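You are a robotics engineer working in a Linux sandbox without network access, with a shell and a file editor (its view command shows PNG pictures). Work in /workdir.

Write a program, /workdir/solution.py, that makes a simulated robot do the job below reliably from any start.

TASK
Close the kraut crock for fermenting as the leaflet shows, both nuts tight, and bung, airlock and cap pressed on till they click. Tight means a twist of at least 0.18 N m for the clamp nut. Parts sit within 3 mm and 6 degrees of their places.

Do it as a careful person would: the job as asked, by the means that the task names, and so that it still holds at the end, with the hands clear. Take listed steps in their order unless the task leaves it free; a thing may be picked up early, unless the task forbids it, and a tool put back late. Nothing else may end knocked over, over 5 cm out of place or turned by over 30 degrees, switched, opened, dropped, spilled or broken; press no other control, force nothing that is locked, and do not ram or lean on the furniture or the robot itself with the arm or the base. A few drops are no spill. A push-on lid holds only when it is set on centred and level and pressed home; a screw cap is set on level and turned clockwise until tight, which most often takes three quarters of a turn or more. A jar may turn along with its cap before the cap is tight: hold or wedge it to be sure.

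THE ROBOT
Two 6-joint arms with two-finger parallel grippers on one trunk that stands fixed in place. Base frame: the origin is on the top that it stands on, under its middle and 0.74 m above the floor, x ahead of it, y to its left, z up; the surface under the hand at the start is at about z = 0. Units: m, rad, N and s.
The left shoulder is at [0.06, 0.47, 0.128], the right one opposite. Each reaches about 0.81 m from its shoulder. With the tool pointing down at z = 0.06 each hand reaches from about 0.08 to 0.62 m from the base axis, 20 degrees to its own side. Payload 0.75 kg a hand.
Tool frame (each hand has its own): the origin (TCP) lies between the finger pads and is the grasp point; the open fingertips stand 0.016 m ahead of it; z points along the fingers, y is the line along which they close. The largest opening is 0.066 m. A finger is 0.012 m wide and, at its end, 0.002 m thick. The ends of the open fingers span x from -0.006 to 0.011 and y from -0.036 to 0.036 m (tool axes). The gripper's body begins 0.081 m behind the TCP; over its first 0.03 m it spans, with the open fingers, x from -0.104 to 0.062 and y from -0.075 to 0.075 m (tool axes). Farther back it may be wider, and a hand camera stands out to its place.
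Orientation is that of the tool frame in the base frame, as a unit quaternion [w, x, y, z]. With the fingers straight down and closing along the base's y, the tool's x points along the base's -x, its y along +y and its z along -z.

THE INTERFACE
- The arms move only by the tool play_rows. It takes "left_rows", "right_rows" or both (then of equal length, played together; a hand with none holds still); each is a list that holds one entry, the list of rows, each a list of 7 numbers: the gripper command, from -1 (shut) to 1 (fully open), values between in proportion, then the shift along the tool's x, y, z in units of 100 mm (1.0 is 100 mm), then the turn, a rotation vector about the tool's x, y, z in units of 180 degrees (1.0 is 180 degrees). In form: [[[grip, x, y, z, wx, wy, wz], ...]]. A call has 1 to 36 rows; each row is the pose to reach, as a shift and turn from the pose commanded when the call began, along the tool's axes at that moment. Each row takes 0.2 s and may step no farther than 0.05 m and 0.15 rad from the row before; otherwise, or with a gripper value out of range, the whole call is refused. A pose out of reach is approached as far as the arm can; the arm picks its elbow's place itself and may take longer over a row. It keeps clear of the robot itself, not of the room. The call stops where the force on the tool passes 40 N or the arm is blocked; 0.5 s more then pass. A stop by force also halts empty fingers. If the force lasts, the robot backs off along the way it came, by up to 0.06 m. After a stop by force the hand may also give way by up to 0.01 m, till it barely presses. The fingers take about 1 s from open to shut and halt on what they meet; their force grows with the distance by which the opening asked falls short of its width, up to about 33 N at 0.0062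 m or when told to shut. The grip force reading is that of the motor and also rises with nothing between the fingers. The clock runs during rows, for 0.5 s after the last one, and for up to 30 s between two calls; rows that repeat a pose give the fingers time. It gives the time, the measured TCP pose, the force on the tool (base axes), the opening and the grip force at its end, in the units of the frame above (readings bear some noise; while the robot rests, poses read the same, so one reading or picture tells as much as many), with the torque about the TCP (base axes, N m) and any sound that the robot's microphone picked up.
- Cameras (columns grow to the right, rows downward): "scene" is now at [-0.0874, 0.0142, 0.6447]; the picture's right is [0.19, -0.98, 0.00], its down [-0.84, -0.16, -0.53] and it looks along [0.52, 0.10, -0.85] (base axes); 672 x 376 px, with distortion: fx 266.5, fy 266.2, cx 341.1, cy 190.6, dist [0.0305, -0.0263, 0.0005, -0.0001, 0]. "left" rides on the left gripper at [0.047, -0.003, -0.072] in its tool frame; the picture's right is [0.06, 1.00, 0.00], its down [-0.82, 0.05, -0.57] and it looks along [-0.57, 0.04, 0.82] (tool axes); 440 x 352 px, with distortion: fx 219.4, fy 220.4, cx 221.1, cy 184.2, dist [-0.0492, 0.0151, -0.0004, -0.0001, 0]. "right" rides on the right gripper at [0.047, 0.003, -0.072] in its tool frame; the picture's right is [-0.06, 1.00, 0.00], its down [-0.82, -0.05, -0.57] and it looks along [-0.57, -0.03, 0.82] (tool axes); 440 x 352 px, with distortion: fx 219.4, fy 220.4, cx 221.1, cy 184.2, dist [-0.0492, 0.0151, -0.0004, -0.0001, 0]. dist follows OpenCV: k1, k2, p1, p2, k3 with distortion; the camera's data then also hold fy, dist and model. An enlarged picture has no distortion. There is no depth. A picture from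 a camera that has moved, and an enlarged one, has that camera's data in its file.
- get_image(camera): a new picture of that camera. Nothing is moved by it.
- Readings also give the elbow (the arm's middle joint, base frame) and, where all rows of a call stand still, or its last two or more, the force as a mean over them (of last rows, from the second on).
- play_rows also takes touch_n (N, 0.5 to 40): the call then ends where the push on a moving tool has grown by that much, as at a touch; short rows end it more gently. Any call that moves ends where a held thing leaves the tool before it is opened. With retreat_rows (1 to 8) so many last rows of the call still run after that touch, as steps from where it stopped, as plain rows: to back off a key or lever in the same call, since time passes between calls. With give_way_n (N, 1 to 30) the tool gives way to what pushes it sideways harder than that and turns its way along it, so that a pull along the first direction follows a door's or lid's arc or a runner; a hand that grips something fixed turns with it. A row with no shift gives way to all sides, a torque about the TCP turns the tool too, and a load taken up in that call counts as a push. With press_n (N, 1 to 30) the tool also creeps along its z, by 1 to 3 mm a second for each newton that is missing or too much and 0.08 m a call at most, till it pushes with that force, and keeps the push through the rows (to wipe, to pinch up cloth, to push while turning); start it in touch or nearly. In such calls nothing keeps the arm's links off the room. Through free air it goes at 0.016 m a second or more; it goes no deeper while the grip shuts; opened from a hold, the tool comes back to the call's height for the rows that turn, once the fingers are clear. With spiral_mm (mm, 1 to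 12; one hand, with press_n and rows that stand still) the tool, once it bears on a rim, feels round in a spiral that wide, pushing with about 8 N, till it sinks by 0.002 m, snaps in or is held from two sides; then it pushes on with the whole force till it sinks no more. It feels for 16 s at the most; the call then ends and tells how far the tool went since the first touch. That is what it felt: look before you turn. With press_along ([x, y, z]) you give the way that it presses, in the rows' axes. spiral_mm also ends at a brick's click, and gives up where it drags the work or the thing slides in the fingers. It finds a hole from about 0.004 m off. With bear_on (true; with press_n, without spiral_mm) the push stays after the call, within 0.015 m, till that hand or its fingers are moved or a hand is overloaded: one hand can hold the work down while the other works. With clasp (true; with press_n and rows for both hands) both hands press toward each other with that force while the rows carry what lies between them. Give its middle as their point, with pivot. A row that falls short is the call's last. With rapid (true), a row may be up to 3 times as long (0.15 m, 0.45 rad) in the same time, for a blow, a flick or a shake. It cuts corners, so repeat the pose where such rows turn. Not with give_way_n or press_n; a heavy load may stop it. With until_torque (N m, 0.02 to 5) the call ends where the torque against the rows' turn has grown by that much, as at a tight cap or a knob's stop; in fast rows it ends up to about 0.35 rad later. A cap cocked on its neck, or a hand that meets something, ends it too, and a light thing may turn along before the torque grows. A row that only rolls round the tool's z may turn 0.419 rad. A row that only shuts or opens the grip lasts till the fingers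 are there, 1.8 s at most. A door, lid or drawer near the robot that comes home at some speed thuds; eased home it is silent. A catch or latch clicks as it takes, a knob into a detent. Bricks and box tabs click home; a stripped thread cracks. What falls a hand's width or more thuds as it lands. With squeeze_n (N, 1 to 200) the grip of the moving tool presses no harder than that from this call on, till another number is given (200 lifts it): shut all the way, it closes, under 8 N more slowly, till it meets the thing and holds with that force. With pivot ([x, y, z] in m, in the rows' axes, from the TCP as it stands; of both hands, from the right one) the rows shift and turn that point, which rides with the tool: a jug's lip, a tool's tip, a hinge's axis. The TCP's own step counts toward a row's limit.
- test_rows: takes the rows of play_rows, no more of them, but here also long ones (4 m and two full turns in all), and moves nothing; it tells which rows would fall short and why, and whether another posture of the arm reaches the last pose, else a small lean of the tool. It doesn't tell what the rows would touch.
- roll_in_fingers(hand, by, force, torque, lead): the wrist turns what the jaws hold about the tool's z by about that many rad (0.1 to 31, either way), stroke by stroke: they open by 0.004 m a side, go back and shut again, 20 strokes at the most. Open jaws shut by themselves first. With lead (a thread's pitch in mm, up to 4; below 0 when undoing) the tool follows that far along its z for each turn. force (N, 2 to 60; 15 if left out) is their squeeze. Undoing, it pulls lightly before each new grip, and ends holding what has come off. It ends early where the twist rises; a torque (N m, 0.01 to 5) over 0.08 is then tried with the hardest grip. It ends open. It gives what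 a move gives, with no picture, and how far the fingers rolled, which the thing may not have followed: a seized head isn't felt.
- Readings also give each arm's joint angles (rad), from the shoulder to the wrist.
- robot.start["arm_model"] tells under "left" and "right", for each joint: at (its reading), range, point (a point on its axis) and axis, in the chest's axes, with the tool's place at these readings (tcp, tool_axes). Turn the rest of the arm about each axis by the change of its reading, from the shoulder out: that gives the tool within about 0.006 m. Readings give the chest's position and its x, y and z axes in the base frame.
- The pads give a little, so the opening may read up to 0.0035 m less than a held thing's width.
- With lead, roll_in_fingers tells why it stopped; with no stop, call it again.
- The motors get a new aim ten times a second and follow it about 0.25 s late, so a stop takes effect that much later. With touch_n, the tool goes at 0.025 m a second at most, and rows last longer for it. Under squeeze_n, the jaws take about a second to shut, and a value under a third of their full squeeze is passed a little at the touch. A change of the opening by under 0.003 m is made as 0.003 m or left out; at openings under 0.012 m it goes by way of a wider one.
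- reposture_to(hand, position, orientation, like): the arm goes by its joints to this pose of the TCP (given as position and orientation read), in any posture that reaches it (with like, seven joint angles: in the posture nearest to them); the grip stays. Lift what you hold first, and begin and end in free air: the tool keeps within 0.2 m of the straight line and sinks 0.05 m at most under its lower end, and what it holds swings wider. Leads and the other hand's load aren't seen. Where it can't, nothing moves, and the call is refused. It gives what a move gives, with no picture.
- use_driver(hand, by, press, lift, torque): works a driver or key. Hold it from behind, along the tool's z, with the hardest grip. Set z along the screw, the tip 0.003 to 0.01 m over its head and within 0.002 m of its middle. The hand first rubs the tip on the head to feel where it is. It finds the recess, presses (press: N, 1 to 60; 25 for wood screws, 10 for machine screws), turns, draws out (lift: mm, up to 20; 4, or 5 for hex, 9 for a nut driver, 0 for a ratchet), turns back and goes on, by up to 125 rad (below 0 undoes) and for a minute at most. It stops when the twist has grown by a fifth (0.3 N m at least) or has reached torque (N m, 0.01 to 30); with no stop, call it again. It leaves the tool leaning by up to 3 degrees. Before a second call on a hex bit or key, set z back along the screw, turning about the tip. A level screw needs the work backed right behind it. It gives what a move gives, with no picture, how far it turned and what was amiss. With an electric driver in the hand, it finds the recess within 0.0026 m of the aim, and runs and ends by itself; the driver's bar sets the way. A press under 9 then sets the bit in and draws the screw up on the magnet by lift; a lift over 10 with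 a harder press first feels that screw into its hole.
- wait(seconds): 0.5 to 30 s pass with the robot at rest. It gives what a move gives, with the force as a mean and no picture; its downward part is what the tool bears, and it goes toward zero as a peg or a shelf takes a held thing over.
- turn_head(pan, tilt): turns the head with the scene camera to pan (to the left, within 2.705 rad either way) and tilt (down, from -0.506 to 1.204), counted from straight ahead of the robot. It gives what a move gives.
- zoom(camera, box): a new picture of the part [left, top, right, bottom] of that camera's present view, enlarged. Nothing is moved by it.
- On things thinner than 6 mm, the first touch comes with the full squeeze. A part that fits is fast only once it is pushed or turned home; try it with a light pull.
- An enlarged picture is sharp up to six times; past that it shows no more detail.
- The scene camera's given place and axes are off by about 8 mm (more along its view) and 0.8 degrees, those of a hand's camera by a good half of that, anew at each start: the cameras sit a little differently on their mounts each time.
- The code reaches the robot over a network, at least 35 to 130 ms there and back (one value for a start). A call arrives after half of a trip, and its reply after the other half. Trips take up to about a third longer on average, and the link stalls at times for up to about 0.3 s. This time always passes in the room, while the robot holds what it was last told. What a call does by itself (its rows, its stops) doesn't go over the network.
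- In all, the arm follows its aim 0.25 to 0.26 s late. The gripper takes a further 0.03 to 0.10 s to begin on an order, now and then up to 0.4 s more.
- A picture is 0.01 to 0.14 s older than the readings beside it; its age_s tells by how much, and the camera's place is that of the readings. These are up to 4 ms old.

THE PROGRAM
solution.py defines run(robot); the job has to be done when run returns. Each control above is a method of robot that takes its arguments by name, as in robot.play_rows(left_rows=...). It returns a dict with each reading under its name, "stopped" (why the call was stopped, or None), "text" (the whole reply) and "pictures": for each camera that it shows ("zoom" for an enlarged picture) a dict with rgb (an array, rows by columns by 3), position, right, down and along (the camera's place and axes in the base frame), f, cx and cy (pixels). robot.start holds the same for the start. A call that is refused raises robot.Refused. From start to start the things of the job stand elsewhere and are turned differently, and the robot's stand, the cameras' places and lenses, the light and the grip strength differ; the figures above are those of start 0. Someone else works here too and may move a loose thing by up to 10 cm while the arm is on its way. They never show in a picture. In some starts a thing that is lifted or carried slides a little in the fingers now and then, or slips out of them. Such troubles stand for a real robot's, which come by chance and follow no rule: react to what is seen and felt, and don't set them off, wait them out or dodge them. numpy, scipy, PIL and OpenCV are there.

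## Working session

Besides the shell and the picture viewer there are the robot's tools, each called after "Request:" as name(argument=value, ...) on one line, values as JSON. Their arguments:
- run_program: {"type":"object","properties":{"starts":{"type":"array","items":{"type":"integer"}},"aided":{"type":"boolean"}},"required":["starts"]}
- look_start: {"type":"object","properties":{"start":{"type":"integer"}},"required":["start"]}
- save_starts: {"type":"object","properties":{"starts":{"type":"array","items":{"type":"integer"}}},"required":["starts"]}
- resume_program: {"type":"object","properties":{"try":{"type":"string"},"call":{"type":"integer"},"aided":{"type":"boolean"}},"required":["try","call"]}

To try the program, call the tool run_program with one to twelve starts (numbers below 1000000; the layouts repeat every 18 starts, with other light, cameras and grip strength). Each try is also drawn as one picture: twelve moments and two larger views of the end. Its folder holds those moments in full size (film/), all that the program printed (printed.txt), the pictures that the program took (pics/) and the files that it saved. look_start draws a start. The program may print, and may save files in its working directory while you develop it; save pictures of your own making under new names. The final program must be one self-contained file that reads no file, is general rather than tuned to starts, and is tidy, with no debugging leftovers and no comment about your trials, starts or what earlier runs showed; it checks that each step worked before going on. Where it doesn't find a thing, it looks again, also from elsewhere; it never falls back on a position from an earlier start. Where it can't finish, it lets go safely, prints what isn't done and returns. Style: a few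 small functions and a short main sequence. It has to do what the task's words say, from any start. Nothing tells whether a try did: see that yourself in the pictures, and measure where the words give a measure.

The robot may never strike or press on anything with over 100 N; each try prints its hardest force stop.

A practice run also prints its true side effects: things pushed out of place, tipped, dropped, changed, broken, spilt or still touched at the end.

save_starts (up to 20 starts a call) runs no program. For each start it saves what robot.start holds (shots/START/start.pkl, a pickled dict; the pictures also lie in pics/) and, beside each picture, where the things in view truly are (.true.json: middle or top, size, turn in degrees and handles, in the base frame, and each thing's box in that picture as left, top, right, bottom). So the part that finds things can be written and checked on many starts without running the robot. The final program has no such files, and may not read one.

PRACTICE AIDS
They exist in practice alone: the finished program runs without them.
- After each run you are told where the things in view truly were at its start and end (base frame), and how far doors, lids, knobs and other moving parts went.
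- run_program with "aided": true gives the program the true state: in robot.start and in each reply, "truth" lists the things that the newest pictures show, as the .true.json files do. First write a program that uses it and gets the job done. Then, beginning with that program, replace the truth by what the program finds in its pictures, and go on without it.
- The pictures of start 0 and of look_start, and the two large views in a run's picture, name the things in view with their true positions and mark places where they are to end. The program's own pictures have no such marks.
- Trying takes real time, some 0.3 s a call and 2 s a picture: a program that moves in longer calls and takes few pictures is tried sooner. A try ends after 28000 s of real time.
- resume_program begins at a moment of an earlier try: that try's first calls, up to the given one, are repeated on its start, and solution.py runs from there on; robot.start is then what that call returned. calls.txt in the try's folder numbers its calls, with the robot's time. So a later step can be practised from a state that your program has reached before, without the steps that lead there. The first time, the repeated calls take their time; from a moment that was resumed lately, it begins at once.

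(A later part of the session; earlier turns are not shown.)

```bash
cd /workdir && cat src/a_geometry.py src/b_shapes.py src/c_vision.py
```

```text
"""Closes a kraut crock: grid, stones, seal, lid, nuts, bung, airlock cup, bell and cap.

Parts are found by colour and measured by fitting their outlines to the pictures. Each arm is
calibrated against them, and each part is lined up with its seat by sight before it goes down.
Poses are 4 x 4 matrices in the base frame; shapes are given in mm.
"""
import itertools
from dataclasses import dataclass, field

import cv2
import numpy as np
from scipy.optimize import least_squares
from scipy.spatial.transform import Rotation

MM = 0.001
DEG = np.pi / 180


class Trouble(Exception):
    """A step did not work out."""


# ---------------------------------------------------------------- poses

def frame(shift=(0, 0, 0), turn=(0, 0, 0)):
    shift, turn = np.broadcast_arrays(np.array(shift, float), np.array(turn, float))
    pose = np.tile(np.eye(4), (shift.size // 3, 1, 1))
    pose[:, :3, :3] = Rotation.from_rotvec(turn.reshape(-1, 3).copy()).as_matrix()
    pose[:, :3, 3] = shift.reshape(-1, 3)
    return pose.reshape(*shift.shape[:-1], 4, 4)


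def spin(axis, angle):
    return frame(turn=np.multiply.outer(angle, np.eye(3)['xyz'.index(axis)]))


def up(height):
    return frame(np.multiply.outer(height, (0, 0, 1)))


def nudge(x):
    return frame(x[..., :3], x[..., 3:6])


def nudge_about(point, x):
    return frame(point) @ nudge(x) @ frame(-point)


def twist(pose):
    turn = Rotation.from_matrix(pose[..., :3, :3].reshape(-1, 3, 3)).as_rotvec()
    return np.concatenate([pose[..., :3, 3], turn.reshape(*pose.shape[:-2], 3)], -1)


def inv(pose):
    return np.linalg.inv(pose)


def apply(pose, points):
    return points @ pose[:3, :3].T + pose[:3, 3]


def norm(v):
    return np.linalg.norm(v, axis=-1)


def unit(v):
    return v / np.maximum(norm(v), 1e-12)[..., None]


def spread(shift, turn):
    """Six standard deviations, from mm and degrees."""
    return np.r_[np.ones(3) * shift * MM, np.ones(3) * turn * DEG]


def tilt(pose):
    return np.arccos(np.clip(pose[..., 2, 2], -1, 1))


# ---------------------------------------------------------------- shapes

def divide(points, step, scale=1):
    points = np.array(points, float)
    runs = [np.linspace(a, b, max(1, int(norm((b - a) * scale) / step + 0.99)), endpoint=False)
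            for a, b in zip(points, points[1:])]
    return np.vstack(runs + [points[-1:]])


def lathe(profile, at=(0, 0)):
    r, z = divide(profile, 6 if np.max(profile) > 60 else 4).T
    a = np.linspace(0, 2 * np.pi, 24 if r.max() < 5 else 56 if r.max() < 30 else 96, endpoint=False)
    return np.dstack([at[0] + np.outer(r, np.cos(a)), at[1] + np.outer(r, np.sin(a)), np.outer(z, a * 0 + 1)])


def loft(low, high, step=5):
    """A solid between two outlines of (x, y, z) corners."""
    corners = np.hstack([low, high])
    ring = divide([*corners, corners[0]], step * 1.4)[:-1]
    low, high = ring[:, :3], ring[:, 3:]
    levels = [low * 0 + low.mean(0), low, high, high * 0 + high.mean(0)]
    runs = [np.linspace(a, b, int(norm(b - a).mean() / step) + 1, endpoint=False) for a, b in zip(levels, levels[1:])]
    return np.vstack(runs + [levels[-1:]])


def prism(outline, z0, z1, step=5):
    return loft(*[[(x, y, z) for x, y in outline] for z in (z0, z1)], step)


def oblong(x0, x1, y0, y1, z):
    return np.array([(x0, y0, z), (x1, y0, z), (x1, y1, z), (x0, y1, z)], float)


def block(x0, x1, y, z0, z1, step=5):
    return loft(oblong(x0, x1, -y, y, z0), oblong(x0, x1, -y, y, z1), step)


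def arc(radius, chord):
    a = np.linspace(np.arcsin(chord / radius), np.pi - np.arcsin(chord / radius), 40)
    return radius * np.c_[np.cos(a), np.sin(a)]


def bore(radius, z, x):
    return lathe([(radius + 0.4, z + 0.01), (radius, z), (radius, z - 4)], (x, 0))


class Shape:
    """A mesh of quads, with the edges that may show as outline or crease."""

    def __init__(self, *skins, creases=True):
        faces, edges = [], []
        for skin in skins:
            v = skin * MM
            w = np.roll(v, -1, 1)
            quads = np.stack([v[:-1], w[:-1], w[1:], v[1:]], 2)
            n = unit(np.cross(quads[:, :, 2] - quads[:, :, 0], quads[:, :, 3] - quads[:, :, 1]))
            faces.append(np.concatenate([quads, n[:, :, None]], 2).reshape(-1, 5, 3))
            edges.append(np.stack([v[1:-1], w[1:-1], n[:-1], n[1:]], 2).reshape(-1, 4, 3))
            edges.append(np.stack([v[:-1], v[1:], np.roll(n, 1, 1), n], 2).reshape(-1, 4, 3))
        faces, edges = np.vstack(faces), np.vstack(edges)
        edges = edges[(edges[:, 2] * edges[:, 3]).sum(1) < 0.99999]
        self.quads, self.normals = faces[:, :4], faces[:, 4]
        self.points, self.along, self.sides = edges[:, :2].mean(1), edges[:, 1] - edges[:, 0], edges[:, 2:]
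        self.sharp = ((edges[:, 2] * edges[:, 3]).sum(1) < 0.3) & creases
        corners = faces[:, 0]
        self.cloud = corners[np.unique(np.round(corners / 0.005), axis=0, return_index=True)[1]]
        self.middle = (corners.min(0) + corners.max(0)) / 2
        self.radius = norm(corners - self.middle).max()
        self.area = np.cross(faces[:, 2] - faces[:, 0], faces[:, 3] - faces[:, 1])[:, 2].clip(0).sum() / 2


STUD = 80
SHAPES = {
    'crock': Shape(
        lathe([(53, 0), (58.3, 4.8), (60.6, 16), (60.6, 103), (66.6, 108), (67.6, 111), (67.6, 112.5), (66.1, 116.1),
               (62.5, 117.6), (55.6, 117.6), (55.6, 121.4), (53.4, 121.4), (53.4, 74.6), (0, 74.6)]),
        block(60, 93.1, 14, 102.8, 113.5), block(-93.1, -60, 14, 102.8, 113.5),
        *[lathe([(2.8, 113.5), (2.8, 148.1), (2.2, 148.7), (0, 148.7)], (x, 0)) for x in (STUD, -STUD)]),
    'holder': Shape(block(-60, 60, 25, 0, 23.3), bore(10.6, 23.3, -30), bore(5.6, 23.3, 30)),
    'leaflet': Shape(loft(*[[(x, -98, 5), (x, 64, 5), (x, 64, 284)] for x in (-210, 210)], 10)),
    'grid': Shape(lathe([(0, 0), (51, 0), (51, 3.8), (7, 3.8), (7, 36), (6.4, 37.4), (5, 38), (0, 38)])),
    'stone': Shape(prism(arc(49.7, 9.3), 0, 14.2),
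                   lathe([(7.2, 14.2), (7.2, 28.4), (6.6, 29.8), (5.2, 30.4), (0, 30.4)], (0, 28))),
    'seal': Shape(lathe([(58.1, 4), (58.1, 0), (66.7, 0), (66.7, 7.1), (58.1, 7.1), (58.1, 4)])),
    'lid': Shape(prism([(94, 17), *arc(69, 17), (-94, 17), (-94, -17), *-arc(69, 17), (94, -17)], 0, 11.4),
                 lathe([(21.8, 11.4), (21.8, 25), (10, 25), (10, 11.4)]), bore(3.7, 11.4, STUD), bore(3.7, 11.4, -STUD)),
    'nut': Shape(lathe([(3.2, 5), (3.2, 0), (13.95, 0), (13.95, 14.6), (3.2, 14.6), (3.2, 10)])),
    'bung': Shape(lathe([(0, 0), (8.6, 0), (9.5, 12.2), (15, 12.2), (15, 22.4), (14.2, 23.2), (4.7, 23.2), (4.7, 18)])),
    'cup': Shape(lathe([(0, 0), (4, 0), (4.95, 2), (4.95, 19.2), (15.5, 19.2), (16.5, 20.2), (16.5, 59), (13.8, 59),
                        (13.8, 22)]), lathe([(16.4, 36.95), (16.55, 36.95), (16.55, 38.45), (16.4, 38.45)])),
    'bell': Shape(lathe([(0, 0), (10.75, 0), (10.75, 28.2), (9.75, 29.2), (0, 29.2)])),
    'cap': Shape(lathe([(0, 0), (19.85, 0), (19.85, 10.3), (18.85, 11.3), (0, 11.3)])),
}


ARM_BASE = Shape(lathe([(0, 0), (125, 0), (125, 14), (75, 14), (75, 100), (50, 160), (0, 160)]))
POST = Shape(lathe([(0, 0), (45, 0), (45, 10), (0, 10)]), loft(oblong(-25, 25, -25, 25, 0), oblong(-90, -45, -22, 22, 480), 9))
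HAND = Shape(block(-30, 30, 75, -110, -70, 16), block(36, 62, 16, -110, -63, 12), block(-115, -30, 28, -135, -82, 16),
             block(-40, 40, 40, -240, -110, 22))


def finger(back):
    """The finger on the +y side, from its tip to `back` along the tool's z."""
    tip = np.array([(-1.75, 0, 16), (8.16, 0, 16), (8.16, 1.6, 16), (-1.75, 1.6, 16)])
    knuckle = np.array([(-11, 1.6, -20), (14, 1.6, -20), (15.5, 17, -20), (-6, 12, -20)])
    skin = loft(tip + (knuckle - tip) * (16 - back) / 36, tip, 2 if back > -30 else 8)
    return [Shape(s, creases=False) for s in (skin, skin[:, ::-1] * (1, -1, 1))]


FINGER_TIPS, FINGERS = finger(-20), finger(-60)


def fingers(shapes, tool, opening):
    return [(shape, tool @ frame((0, side * opening / 2, 0))) for shape, side in zip(shapes, (1, -1))]


# ---------------------------------------------------------------- fitting shapes to pictures

def camera_pose(shot):
    axes = Rotation.from_matrix(np.array([shot['right'], shot['down'], shot['along']]).T)
    return frame(shot['position'], axes.as_rotvec())


class Picture:
    def __init__(self, shot, pose):
        self.pose, self.rgb = pose, shot['rgb']
        self.f, self.centre = shot['f'], np.array([shot['cx'], shot['cy']])
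        self.size = np.array(self.rgb.shape[1::-1])
        lab = cv2.cvtColor(self.rgb.astype(np.float32) / 255, cv2.COLOR_RGB2Lab)
        self.lab = cv2.GaussianBlur(lab, (0, 0), 0.6) * np.float32([1, 1.5, 1.5])
        self.screen, self.tints = np.full(self.rgb.shape[:2], 9, np.float32), None

    def pixels(self, pose, points):
        seen = apply(inv(self.pose) @ pose, points)
        return self.centre + self.f * seen[..., :2] / np.maximum(seen[..., 2:], 0.005), seen[..., 2]

    def on_level(self, pixels, height):
        rays = np.concatenate([(pixels - self.centre) / self.f, np.ones_like(pixels[..., :1])], -1) @ self.pose[:3, :3].T
        return self.pose[:3, 3] + rays * (height - self.pose[2, 3]) / np.minimum(rays[..., 2:], -0.01)

    def depths(self, bodies):
        """Depth map of (shape, pose) pairs."""
        depth, outlines, ranges = np.full_like(self.screen, 9), [np.zeros((0, 4, 2))], [[]]
        for shape, pose in bodies:
            eye = (inv(pose) @ self.pose)[:3, 3]
            uv, z = self.pixels(pose, shape.quads[(shape.normals * (eye - shape.quads[:, 0])).sum(1) > 0])
            shown = (z.min(1) > 0.005) & (uv.max(1) > 0).all(1) & (uv.min(1) < self.size).all(1)
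            outlines.append(uv[shown])
            ranges.append(z[shown].mean(1))
        outlines, ranges = np.rint(np.vstack(outlines) * 8).astype(np.int32), np.concatenate(ranges)
        for i in np.argsort(-ranges):
            cv2.fillConvexPoly(depth, outlines[i], ranges[i], 8, 3)
        return depth

    def hide_behind(self, bodies, margin=4):
        self.screen = np.minimum(self.screen, cv2.erode(self.depths(bodies), np.ones((2 * margin + 1,) * 2)))

    def visible(self, shape, pose, depth):
        """Indices of the shape's edges that should show."""
        front = (shape.sides * ((inv(pose) @ self.pose)[:3, 3] - shape.points)[:, None]).sum(2) > 0
        uv, z = self.pixels(pose, shape.points)
        edge = (front[:, 0] != front[:, 1]) | (shape.sharp & front.all(1))
        i = np.flatnonzero(edge & (z > 0.01) & (uv > 4).all(1) & (uv < self.size - 5).all(1))
        u, v = np.rint(uv[i]).astype(int).T
        return i[z[i] < np.minimum(cv2.dilate(depth, np.ones((3, 3))), self.screen)[v, u] + 0.004]

    def edges(self, shape, pose, i):
        """Middles, directions and weights (by length) of edges in the picture."""
        uv = self.pixels(pose, shape.points[i])[0]
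        along = (self.pixels(pose, shape.points[i] + shape.along[i] / 10)[0] - uv) * 10
        return uv, unit(along), np.minimum(norm(along) / 5, 2)

    def match(self, shape, pose, i, reach):
        """For each edge: the best step in the picture within reach pixels, its normal, weight and strength."""
        uv, along, length = self.edges(shape, pose, i)
        if not len(i):
            return uv, along, length, length
        across, offsets = along[:, ::-1] * (1, -1), np.arange(-2 * reach - 3, 2 * reach + 4) / 2
        profile = sum(sample(self.lab, (uv + k * along)[:, None] + offsets[:, None] * across[:, None])
                      for k in (-1.5, 0, 1.5)) / 3
        steps = norm(profile[:, 2:] - profile[:, :-2])
        a, b, c, offsets = steps[:, :-2], steps[:, 1:-1], steps[:, 2:], offsets[2:-2]
        peaks = b * (b > a) * (b >= c)
        best = np.arange(len(i)), np.argmax(peaks * np.exp(-(offsets / reach) ** 2), 1)
        offset = offsets[best[1]] + np.clip((a - c) / np.minimum(a - 2 * b + c, -1e-6), -1, 1)[best] / 4
        return uv + offset[:, None] * across, across, length, peaks[best] ** 2 / (peaks[best] ** 2 + 25)


def sample(image, uv):
    return cv2.remap(image, uv.astype(np.float32), None, cv2.INTER_LINEAR, borderMode=cv2.BORDER_REPLICATE)


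@dataclass
class Fit:
    x: np.ndarray
    covariance: np.ndarray
    matched: np.ndarray
    expected: np.ndarray

    def quality(self, bodies=slice(None)):
        """Share of the visible edges that were found."""
        return self.matched[bodies].sum() / max(self.expected[bodies].sum(), 10)


def fit(pictures, scene, sigma, reaches=(8, 5, 3, 2, 2), start=None):
    """Finds the x (prior: 0 +- sigma) for which scene(x), one list of (shape, pose) a picture, fits best."""
    x = np.zeros(len(sigma)) if start is None else start
    for reach in reaches:
        found = []
        for picture, bodies in zip(pictures, scene(x)):
            depth = picture.depths(bodies)
            for shape, pose in bodies:
                i = picture.visible(shape, pose, depth)
                found.append((picture, i, *picture.match(shape, pose, i, reach)))

        def misfit(y):
            return np.concatenate([((picture.pixels(pose, shape.points[i])[0] - uv) * across).sum(1)
                                   for (shape, pose), (picture, i, uv, across, *_)
                                   in zip(itertools.chain(*scene(y)), found)])

        length, strength = (np.concatenate([f[k] for f in found]) for k in (4, 5))
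        before = misfit(x)
        slopes = np.stack([(misfit(x + step / 1000) - before) * 1000 for step in np.diag(sigma)], 1)
        after = before
        for scale in np.maximum(0.35, reach / 3 * 0.75 ** np.arange(8)):
            weight = length * strength / (1 + (after / scale) ** 2) ** 2 / (1 + scale ** 2)
            covariance = inv(slopes.T @ (weight[:, None] * slopes) + np.eye(len(x)))
            step = -covariance @ (slopes.T @ (weight * before) + x / sigma)
            after = before + slopes @ step
        x = x + step * sigma
    body = np.repeat(np.arange(len(found)), [len(f[1]) for f in found])
    matched, expected = (np.bincount(body, length * hit, len(found)) for hit in ((abs(after) < 1) & (strength > 0.2), 1))
    return Fit(x, covariance * np.outer(sigma, sigma), matched, expected)


def search(picture, scenes, reach):
    """Slides each list of (shape, pose) up to reach pixels across the picture; gives the best one's index and shift."""
    step = max(1.0, reach / 14)
    lab = cv2.GaussianBlur(picture.lab, (0, 0), step * 0.7)
    gx, gy = (cv2.Sobel(lab, -1, *d) * step for d in ((1, 0), (0, 1)))
    steps = np.array([norm(gx * np.sin(a) - gy * np.cos(a)) for a in np.arange(12) * np.pi / 12])
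    steps = (steps - np.roll(steps, 6, 0)) / (steps + 30) * (picture.screen > 0.12)
    steps = np.pad(steps, [(0, 0)] + [(int(reach) + 2,) * 2] * 2)
    offsets = np.arange(-reach, reach + 0.1, step)
    shifts, scores = np.stack(np.meshgrid(offsets, offsets), -1).reshape(-1, 1, 2), []
    for bodies in scenes:
        depth = picture.depths(bodies)
        edges = [picture.edges(shape, pose, picture.visible(shape, pose, depth)) for shape, pose in bodies]
        uv, along, length = (np.concatenate(column) for column in zip(*edges))
        some = slice(None, None, len(uv) // 400 + 1)
        u, v = np.rint(uv[some] + shifts + int(reach) + 2).astype(int).transpose(2, 0, 1)
        bins = np.rint(np.arctan2(along[some, 1], along[some, 0]) * 12 / np.pi).astype(int) % 12
        scores.append(steps[bins, v, u] @ length[some] / (length[some].sum() + 10))
    best, shift = np.unravel_index(np.argmax(scores), np.shape(scores))
    return best, shifts[shift, 0]


def measure(picture, scenes, basis, reach, sigma):
    """Fits the likeliest list of (shape, pose) as one body that lies up to reach metres aside.

    It shifts along and turns about the axes of basis. Gives the new poses and the fit's quality.
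    """
    def fitted(bodies, start):
        def scene(x):
            return [[(shape, basis @ nudge(x) @ inv(basis) @ pose) for shape, pose in bodies]]

        result = fit([picture], scene, sigma, (10, 8, 5, 3, 2, 2) if start.any() else (6, 4, 3, 2, 2), start)
        return [pose for _, pose in scene(result.x)[0]], result.quality()

    uv, distance = picture.pixels(basis, np.eye(4, 3, -1) * MM)
    best, shift = search(picture, scenes, reach * picture.f / distance[0])
    slopes = (uv[1:] - uv[0]).T / MM * sigma[:3]
    start = np.r_[sigma[:3] * (shift @ inv(slopes @ slopes.T + np.eye(2)) @ slopes), 0, 0, 0]
    return max(fitted(scenes[0], np.zeros(6)), fitted(scenes[best], start), key=lambda found: found[1])


def measure_one(picture, shape, poses, reach, sigma, basis=None):
    basis = frame(apply(poses[0], shape.middle)) if basis is None else basis
    (pose,), quality = measure(picture, [[(shape, pose)] for pose in poses], basis, reach, sigma)
    return pose, quality


class Camera:
    """Subclasses give lens (a whole picture), viewpoint and shoot(box)."""

    def whole(self):
        return self.shoot([0, 0, *self.lens.size.tolist()])

    def close_up(self, point, radius):
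        x, y, z = apply(inv(self.viewpoint), point)
        z, size = max(z, 0.01), self.lens.size
        height = np.clip(2.4 * self.lens.f * max(radius, 0.04) / z + 8, size[1] / 6, size[1])
        half = size * height / size[1] / 2
        centre = np.clip(self.lens.centre + self.lens.f * np.array([x, y]) / z, half, size - half)
        return self.shoot(np.r_[centre - half, centre + half].round(1).tolist())


class Head(Camera):
    def __init__(self, robot):
        self.robot, self.correction = robot, np.eye(4)
        robot.turn_head(pan=0.0, tilt=1.0)
        shot = robot.get_image(camera='scene')['pictures']['scene']
        self.lens = Picture(shot, camera_pose(shot))

    @property
    def viewpoint(self):
        return self.correction @ self.lens.pose

    def shoot(self, box):
        shot = self.robot.zoom(camera='scene', box=box)['pictures']['zoom']
        return Picture(shot, self.correction @ camera_pose(shot))

    def overview(self):
        return [self.shoot((np.tile(self.lens.size, 2) * (x, y, x + 0.54, y + 0.54)).round().tolist())
                for x in (0.0, 0.46) for y in (0.08, 0.46)]
```

```bash
cd /workdir && cat src/d_parts.py src/e_arm.py
```

```text
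# ---------------------------------------------------------------- the parts and where they are

# Colour against the table's: log red/green, log blue/green, log brightness; then the tolerance of each.
COLOURS = {
    'crock': (0.47, -0.47, -0.80, 0.20, 0.22, 0.35), 'holder': (0.44, -0.55, -0.50, 0.12, 0.15, 0.35),
    'lid': (0.35, -0.52, -0.05, 0.12, 0.16, 0.35), 'grid': (0.13, -0.12, 0.45, 0.09, 0.09, 0.32),
    'stone': (0.14, -0.14, -0.10, 0.09, 0.09, 0.50), 'seal': (0.95, -0.45, -0.55, 0.40, 0.22, 0.60),
    'nut': (-0.42, 0.42, -0.45, 0.27, 0.25, 0.60), 'bung': (0.13, -0.07, -0.95, 0.16, 0.16, 0.50),
    'cup': (0.05, -0.075, 0.27, 0.05, 0.05, 0.25), 'bell': (1.30, -0.15, -0.65, 0.40, 0.20, 0.55),
    'cap': (0.33, -1.50, -0.25, 0.22, 0.60, 0.50),
}
TABLE = (0, 0, -0.2, 0.07, 0.07, 0.45)
CELL = 0.003
AREA = np.dstack(np.meshgrid(np.arange(-0.1, 0.7, CELL), np.arange(-0.58, 0.7, CELL), indexing='ij'))
LYING = {'cup': 16.5, 'bell': 10.75, 'nut': 13.95, 'bung': 13.3}


@dataclass(eq=False)
class Part:
    kind: str
    pose: np.ndarray = None
    in_hand: np.ndarray = None
    fitted: bool = False

    @property
    def shape(self):
        return SHAPES[self.kind]

    @property
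    def body(self):
        return self.shape, self.pose

    @property
    def middle(self):
        return apply(self.pose, self.shape.middle)

    def rests(self, position, step=5):
        """The ways in which it can lie on the table with its middle over a position, in groups."""
        middle = self.shape.middle
        turns = spin('z', np.arange(0, 180 if self.kind in ('crock', 'lid') else 360, step) * DEG)
        ways = [(np.eye(4)[None] if self.kind not in ('crock', 'holder', 'lid', 'stone') else turns, middle[2])]
        if self.kind in LYING:
            ways.append((turns[::2] @ spin('y', np.pi / 2), LYING[self.kind] * MM))
        return [frame((*position[:2], height)) @ turned @ frame(-middle) for turned, height in ways]


def tints(picture):
    """Each pixel's colour against that of the table round it, as in COLOURS."""
    r, g, b = np.log(cv2.GaussianBlur(picture.rgb.astype(np.float32), (0, 0), 0.8) + 10).transpose(2, 0, 1)
    colour = np.dstack([r - g, b - g, (r + g + b) / 3])
    ground = picture.on_level(np.dstack(np.meshgrid(*map(np.arange, picture.size))), 0)
    bare = (norm((ground[..., :2] - (0.25, 0.05)) / (0.35, 0.55)) < 1) & (picture.screen > 8)
    if not bare.any():
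        return colour * np.nan
    usual = np.median(colour[bare], 0)
    table = (abs(colour - usual) < (0.06, 0.06, 0.4)).all(2).astype(np.float32)[..., None]
    near = cv2.blur(np.dstack([(colour - usual) * table, table]), (91, 91))
    return colour - usual - near[..., :3] / (near[..., 3:] + 0.02)


def from_above(pictures, colour, height):
    """Map over AREA of where the pictures show a colour, and of where they see at all."""
    points = np.dstack([AREA, AREA[..., 0] * 0 + height])
    alike, seen = np.zeros((2, *AREA.shape[:2]), np.float32)
    for picture in pictures:
        if picture.tints is None:
            picture.tints = tints(picture)
        uv = picture.pixels(np.eye(4), points)[0]
        shown = (sample(picture.screen, uv) > 8) & ((uv > 0) & (uv < picture.size)).all(2)
        alike += shown * sample((abs(picture.tints - colour[:3]) < colour[3:]).all(2).astype(np.float32), uv)
        seen += shown
    return alike / np.maximum(seen, 1), seen > 0


def sightings(part, pictures):
    """Places where a patch of the part's colour and size lies on the table, the likeliest first."""
    shape = part.shape
    alike, seen = from_above(pictures, COLOURS[part.kind], shape.middle[2])
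    other = np.maximum(alike, seen - from_above(pictures, TABLE, shape.middle[2])[0])
    span = int(shape.radius * 1.5 / CELL) + 5
    r = np.hypot(*np.mgrid[-span:span + 1, -span:span + 1]) * CELL / (shape.radius + CELL)
    ring = (r > 1.15) & (r <= r[0, span])
    score = np.minimum(cv2.filter2D(alike, -1, (r < 1) * (1 - 0.3 * r * r)) * CELL ** 2 / shape.area, 1.2)
    score *= np.maximum(0, 1 - 1.3 * cv2.filter2D(other, -1, ring / ring.sum())) ** 2
    for _ in range(3):
        if score.max() < 0.12:
            return
        distance = norm(AREA - AREA[np.unravel_index(score.argmax(), score.shape)])
        score[distance < max(shape.radius, 0.03)] = 0
        yield np.r_[np.average(AREA[distance < shape.radius], 0, alike[distance < shape.radius] + 1e-6), shape.middle[2]]


class Bench:
    """All that is known about the things on the table."""

    def __init__(self, head, arms):
        self.head, self.arms = head, arms
        kinds = 'leaflet crock holder lid grid seal stone stone cap bell nut nut bung cup'
        self.parts = [Part(kind) for kind in kinds.split()]
        self.crock = self.named('crock')[0]
        self.fixtures = [(POST, np.eye(4))] + [(ARM_BASE, frame(arm.shoulder * (1, 1, 0))) for arm in arms]

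    def named(self, *kinds):
        return [part for kind in kinds for part in self.parts if part.kind == kind]

    def known(self, but=()):
        return [part for part in self.parts if part.pose is not None and part not in but]

    def bodies(self, but=()):
        return self.fixtures + [part.body for part in self.known(but)]

    def find_leaflet(self):
        """The leaflet stands somewhere at the back, facing the robot."""
        picture, leaflet = self.head.whole(), self.named('leaflet')[0]
        poses = [frame((x, y, 0), (0, 0, yaw * DEG)) for x in (0.58, 0.65, 0.72) for y in (-0.15, 0, 0.15)
                 for yaw in range(-102, -77, 4)]
        pose, quality = measure_one(picture, leaflet.shape, poses, 0.1, spread([60, 60, 8], [1, 1, 5]),
                                    frame((0.65, 0, 0.13)))
        if quality > 0.4:
            leaflet.pose = pose

    def identify(self, part, camera, position, doubt):
        """Looks closely at a position, and takes the part's pose from there if its outline fits."""
        picture = camera.close_up(position, part.shape.radius + 0.015)
        if camera in self.arms:
            camera.masked(picture)
        picture.hide_behind(self.bodies([part]), 2)
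        sigma = spread([30, 30, doubt], [doubt / 8, doubt / 8, 6])
        reach = 0.012 + part.shape.radius / 4
        tried = [measure_one(picture, part.shape, poses, reach, sigma) for poses in part.rests(position)]
        pose, quality = max(tried, key=lambda t: t[1])
        if quality > 0.42:
            part.pose = pose
        return quality > 0.42

    def spot(self, camera, parts, doubt=2.0, pictures=None):
        """Looks for those of the parts that have no pose; doubt is that of the table's height in mm."""
        missing = [part for part in parts if part.pose is None and part.kind in COLOURS]
        if missing:
            pictures = pictures or camera.overview()
            for picture in pictures:
                picture.hide_behind(self.bodies())
        for part in missing:
            if any(self.identify(part, camera, position, doubt) for position in sightings(part, pictures)):
                for picture in pictures:
                    picture.hide_behind([part.body])

    def level(self):
        """Corrects the head camera's height and tilt so that the things stand on z = 0."""
        parts = self.known(self.named('leaflet'))
        rows = np.array([np.r_[1, part.middle[:2], part.pose[2, 3]] * part.shape.radius / 0.06 / MM
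                         for part in parts if tilt(part.pose) < 0.5]).reshape(-1, 4)
        rows = np.vstack([rows, np.eye(3, 4) / (0.012, 0.014, 0.014, 1)])
        height, along_x, along_y = least_squares(lambda p: rows @ np.r_[p, -1], np.zeros(3), loss='soft_l1').x
        correction = frame((0, 0, -height), (-along_y, along_x, 0))
        self.head.correction = correction @ self.head.correction
        for part in self.known():
            part.pose = correction @ part.pose
            self.stand(part)

    def stand(self, part, camera=None):
        """Sets a measured part level on the table, sliding it along the line of sight."""
        pose, eye = part.pose, (camera or self.head).viewpoint[:3, 3]
        rest = min(np.vstack(part.rests(part.middle, 90)), key=lambda r: abs(tilt(r) - tilt(pose)))
        height = apply(rest, part.shape.middle)[2]
        middle = eye + (part.middle - eye) * (height - eye[2]) / (part.middle[2] - eye[2])
        ahead = pose[:3, 2 if 0.5 < tilt(rest) < 2.6 else 0]
        part.pose = (frame(middle, (0, 0, np.arctan2(ahead[1], ahead[0]))) @ spin('y', tilt(rest))
                     @ frame(-part.shape.middle))


# ---------------------------------------------------------------- the arms

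STICTION = np.array([2.5, 18, 6, 4, 6, 4]) / 1000
DITHER = np.array([5, 0, 12, 8, 12, 8]) / 1000
STIFFNESS = np.array([200, 150, 280, 120, 120, 20])
WIDEST = 0.066


def pointing(position, yaw=0.0, lean=0.0, toward=None):
    """Tool pose that points down, leaning so that the fingers point toward an azimuth."""
    toward = yaw if toward is None else toward
    return frame(position) @ spin('z', toward) @ spin('y', -lean) @ spin('z', yaw - toward) @ spin('y', np.pi)


class Arm(Camera):
    """Joint angles q are those read by the motors; poses are true ones, as far as calibrated."""

    def __init__(self, robot, side):
        self.robot, self.side, self.sign = robot, side, 1 if side == 'left' else -1
        model = robot.start['arm_model'][side]
        shoulder, elbow, wrist, tcp = np.array([*(model['point'][j] for j in (1, 3, 5)), model['tcp']])
        self.shoulder = shoulder + robot.start['chest position']
        self.upper, self.fore, self.hand = norm(elbow - shoulder), norm(wrist - elbow), norm(tcp - wrist)
        self.crook = np.arccos((elbow - shoulder)[2] / self.upper) - model['at'][1]
        self.low, self.high = np.array([[-1.32, -1.7, 0.5, -2.2, 0.3, -2.92], [1.32, 1.17, 2.95, 2.2, 2.12, 2.92]])
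        self.errors, self.mount_error, self.sightings = np.zeros(18), np.zeros(6), []
        self.read(robot.start)
        self.lens = Picture(robot.start['pictures'][side], None)
        self.mount = inv(self.forward(self.q)) @ camera_pose(robot.start['pictures'][side])
        self.aim, self.sag, self.grip, self.load = self.q, np.array([0, -0.014, -0.006, 0, 0, 0]), 1.0, None

    def forearm(self, q):
        return (frame(self.shoulder) @ spin('z', q[..., 0]) @ spin('y', q[..., 1] + self.crook) @ up(self.upper)
                @ spin('y', q[..., 2] - self.crook))

    def forward(self, q):
        return (self.forearm(q) @ up(self.fore) @ spin('z', q[..., 3]) @ spin('y', q[..., 4]) @ spin('z', q[..., 5])
                @ up(self.hand))

    def inverse(self, pose):
        x, y, z = np.moveaxis(pose[..., :3, 3] - self.hand * pose[..., :3, 2] - self.shoulder, -1, 0)
        cosine = (x * x + y * y + z * z - self.upper ** 2 - self.fore ** 2) / (2 * self.upper * self.fore)
        swing, bend = np.arctan2(y, x), np.arccos(np.clip(cosine, -1, 1))
        lift = np.arctan2(np.hypot(x, y), z) - np.arctan2(self.fore * np.sin(bend), self.upper + self.fore * np.cos(bend))
        r = spin('y', -lift - bend) @ spin('z', -swing) @ pose
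        return np.stack([swing, lift - self.crook, bend + self.crook, np.arctan2(r[..., 1, 2], r[..., 0, 2]),
                         tilt(r), np.arctan2(r[..., 2, 1], -r[..., 2, 0])], -1)

    def tool_at(self, q, errors=None):
        errors = self.errors if errors is None else errors
        return nudge(errors[6:12]) @ self.forward(q + errors[:6])

    def camera_at(self, q, errors=None):
        errors = self.errors if errors is None else errors
        return self.tool_at(q, errors) @ nudge_about(self.mount[:3, 3], errors[12:]) @ self.mount

    def joints_for(self, pose):
        return self.inverse(inv(nudge(self.errors[6:12])) @ pose) - self.errors[:6]

    def slack(self, q):
        """How far the joints are inside their useful range."""
        return np.minimum(q - self.low, self.high - q).min(-1)

    @property
    def tool(self):
        return self.tool_at(self.q)

    def read(self, reply):
        w, x, y, z = reply[self.side + '_orientation']
        self.q = self.inverse(frame(reply[self.side + '_position'], Rotation.from_quat([x, y, z, w]).as_rotvec()))
        self.opening, self.reply = reply[self.side + '_grip_width'], reply

    def rows(self, path, start):
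        steps = twist(inv(self.forward(start)) @ self.forward(np.array(path))) * np.repeat([10, 1 / np.pi], 3)
        for before, turn in zip(steps[:-1, 3:], steps[1:, 3:]):
            if norm(turn - before) > 1:
                turn -= 2 * unit(turn)
        return {self.side + '_rows': [[[self.grip, *step] for step in steps.tolist()]]}

    def play(self, path, **options):
        """Plays joint aims as rows. Tells whether they all ran."""
        path = self.between([self.aim, *path])
        for first in range(0, len(path), 20):
            piece = path[first:first + 20]
            self.read(self.robot.play_rows(**self.rows(piece, self.aim), **options))
            self.aim = self.q if self.reply['stopped'] else piece[-1]
            if self.reply['stopped']:
                return False
        return True

    def between(self, waypoints, pace=1.0):
        """Joint aims through the waypoints, close enough to be rows."""
        path = []
        for a, b in zip(waypoints, waypoints[1:]):
            poses = self.forward(np.linspace(a, b, 9))
            steps = twist(inv(poses[:-1]) @ poses[1:])
            count = 8 * max(norm(steps[:, :3]).max() / 0.04, norm(steps[:, 3:]).max() / 0.13) / pace
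            path += list(np.linspace(a, b, int(count) + 2)[1:])
        return path

    def can_follow(self, waypoints):
        """Asks the robot whether this way keeps clear of its own body."""
        path = self.between(waypoints)
        path = path[::-1][::len(path) // 30 + 1][::-1]
        return 'every row is in reach' in self.robot.test_rows(**self.rows(path, self.aim))['text']

    def anchor(self):
        """Commands the present aim outright, so that later rows count from a known pose."""
        pose = self.forward(self.aim)
        self.read(self.robot.reposture_to(hand=self.side, position=pose[:3, 3].tolist(), like=np.insert(self.aim, 2, 0).tolist(),
                                          orientation=np.roll(Rotation.from_matrix(pose[:3, :3]).as_quat(), 1).tolist()))

    def follow(self, path, free=True, **options):
        """Takes the joints along a path, drawing each against its friction; in free air it learns their sag."""
        path = np.array([self.q, *path])
        ways, mark = np.zeros_like(path), self.q
        for i, q in enumerate(path[1:], 1):
            moved = abs(q - mark) > 0.002
            ways[i], mark = np.where(moved, np.sign(q - mark), ways[i - 1]), np.where(moved, q, mark)
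        aims = (path + self.sag + STICTION * ways)[1:]
        done = self.play([*aims, aims[-1]], **options)
        if done and free:
            self.sag = self.sag + 0.7 * (path[-1] - self.q) * abs(ways[-1])
        return done

    def line(self, goal, step=0.01, **options):
        """Takes the tool straight to a pose."""
        start = self.tool
        way = twist(inv(start) @ goal)
        count = int(max(norm(way[:3]) / step, norm(way[3:]) / 0.08)) + 1
        return self.follow(self.joints_for(start @ nudge(np.outer(np.arange(1, count + 1) / count, way))), **options)

    def shoulder_still(self, goal):
        """Joints that reach the goal's position with the shoulder, the stickiest joint, left where it is."""
        q = self.joints_for(goal)
        slopes = twist(inv(goal) @ self.tool_at(q + np.eye(6) * 1e-4)).T * 1e4 / spread(0.2, 0.6)[:, None]
        lag = self.q[1] - q[1]
        return q + np.insert(np.linalg.lstsq(np.delete(slopes, 1, 1), -slopes[:, 1] * lag, None)[0], 1, lag)

    def settle(self, goal, within=0.5, point=(0, 0, 0)):
        """Brings a point of the tool within some mm of its goal, shaking the joints free of their friction."""
        for _ in range(3):
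            if abs(self.joints_for(goal)[1] - self.q[1]) > 0.009:
                self.line(goal)
        bias = np.zeros(3)
        for attempt in range(5):
            error = apply(goal, np.array(point)) - apply(self.tool, np.array(point))
            if norm(error * (1, 1, 0.4)) < within * MM and norm(twist(inv(goal) @ self.tool)[3:]) < 0.03:
                return
            bias += error * (0.6 if attempt else 0)
            q = self.shoulder_still(goal)
            q = self.shoulder_still(frame(bias + apply(goal, np.array(point)) - apply(self.tool_at(q), np.array(point))) @ goal)
            self.play([q + self.sag + DITHER * (-0.82) ** k for k in range(13)] + [q + self.sag] * 2)

    def lower(self, depth):
        """Lets the tool down by the shoulder alone, so that the other joints stay as they were settled."""
        lever = norm((self.tool[:3, 3] - self.shoulder)[:2])
        lifts = self.q[1] + self.sag[1] + STICTION[1] + np.linspace(-STICTION[1], depth / lever, 3 + int(depth / 0.002))
        self.play([np.r_[self.aim[0], lift, self.aim[2:]] for lift in (*lifts, lifts[-1])])

    def press(self, goal, force, point):
        """Aims at a pose and so far beyond it that a point of the tool presses straight down with a force."""
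        q = self.joints_for(goal)
        heights = (self.tool_at(q + np.eye(7, 6, -1) * 1e-4) @ np.r_[point, 1])[:, 2]
        torques = force * (heights[0] - heights[1:]) * 1e4
        aim = q + self.sag + torques / STIFFNESS + STICTION * np.tanh(torques)
        return self.play(self.between([self.aim, aim], 0.1) + [aim] * 2)

    def open(self, width):
        self.grip = float(np.clip(2 * width / WIDEST - 1, -1, 1))
        self.play([self.aim])

    def close(self, force):
        self.grip = -1.0
        self.play([self.aim], squeeze_n=force)

    @property
    def viewpoint(self):
        return self.camera_at(self.q)

    def shoot(self, box):
        shot = self.robot.zoom(camera=self.side, box=box)['pictures']['zoom']
        self.q = self.inverse(camera_pose(shot) @ inv(self.mount))
        return Picture(shot, self.viewpoint)

    def masked(self, picture):
        picture.hide_behind(fingers(FINGERS, self.tool, self.opening))
        return picture

    def overview(self):
        return [self.masked(self.whole())]

    def calibrate_mount(self):
        """Finds how the camera sits, from the fingers' outlines at two openings."""
        views = []
        for self.grip in (0.0, 1.0):
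            self.play([self.aim])
            views.append((self.whole(), self.tool, self.opening))
        result = fit([view[0] for view in views],
                     lambda x: [fingers(FINGER_TIPS, tool @ inv(nudge_about(self.mount[:3, 3], x)), opening)
                                for _, tool, opening in views], spread(4, 0.4), (14, 10, 6, 4, 2, 2))
        self.errors[12:] = self.mount_error = result.x

    def calibrate_joints(self, picture, landmarks):
        """Adds where the landmarks show the camera to be, and solves for the joints' offsets anew."""
        def seen_from(x):
            return [(shape, picture.pose @ inv(picture.pose @ nudge(x)) @ pose) for shape, pose in landmarks]

        rolls = np.outer(np.arange(-8, 9, 2) * DEG, np.eye(6)[5])
        best, (du, dv) = search(picture, [seen_from(x) for x in rolls], 42 if len(self.sightings) < 3 else 14)
        start = rolls[best] + np.array([0, 0, 0, dv, -du, 0]) * 0.85 / picture.f
        result = fit([picture], lambda x: [seen_from(x)], spread(15, 4), (12, 10, 8, 5, 3, 2, 2), start)
        if result.quality() < 0.5 or result.matched.sum() < 60:
            return
        weights = np.linalg.cholesky(inv(9 * result.covariance + np.diag(spread(0.7, 0.2) ** 2))).T
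        self.sightings.append((self.q, inv(picture.pose @ nudge(result.x)), weights))
        qs, measured, weights = map(np.array, zip(*self.sightings))
        prior, sigma = np.r_[np.zeros(12), self.mount_error], np.r_[[2 * DEG] * 6, spread([10, 10, 2], [0.3, 0.3, 1]), spread(1, 0.3)]

        def misfit(errors):
            seen = weights @ twist(measured @ self.camera_at(qs, errors))[..., None]
            return np.r_[seen.ravel(), (errors - prior) / sigma]

        self.errors = least_squares(misfit, self.errors, x_scale=sigma, loss='soft_l1', f_scale=2).x
```

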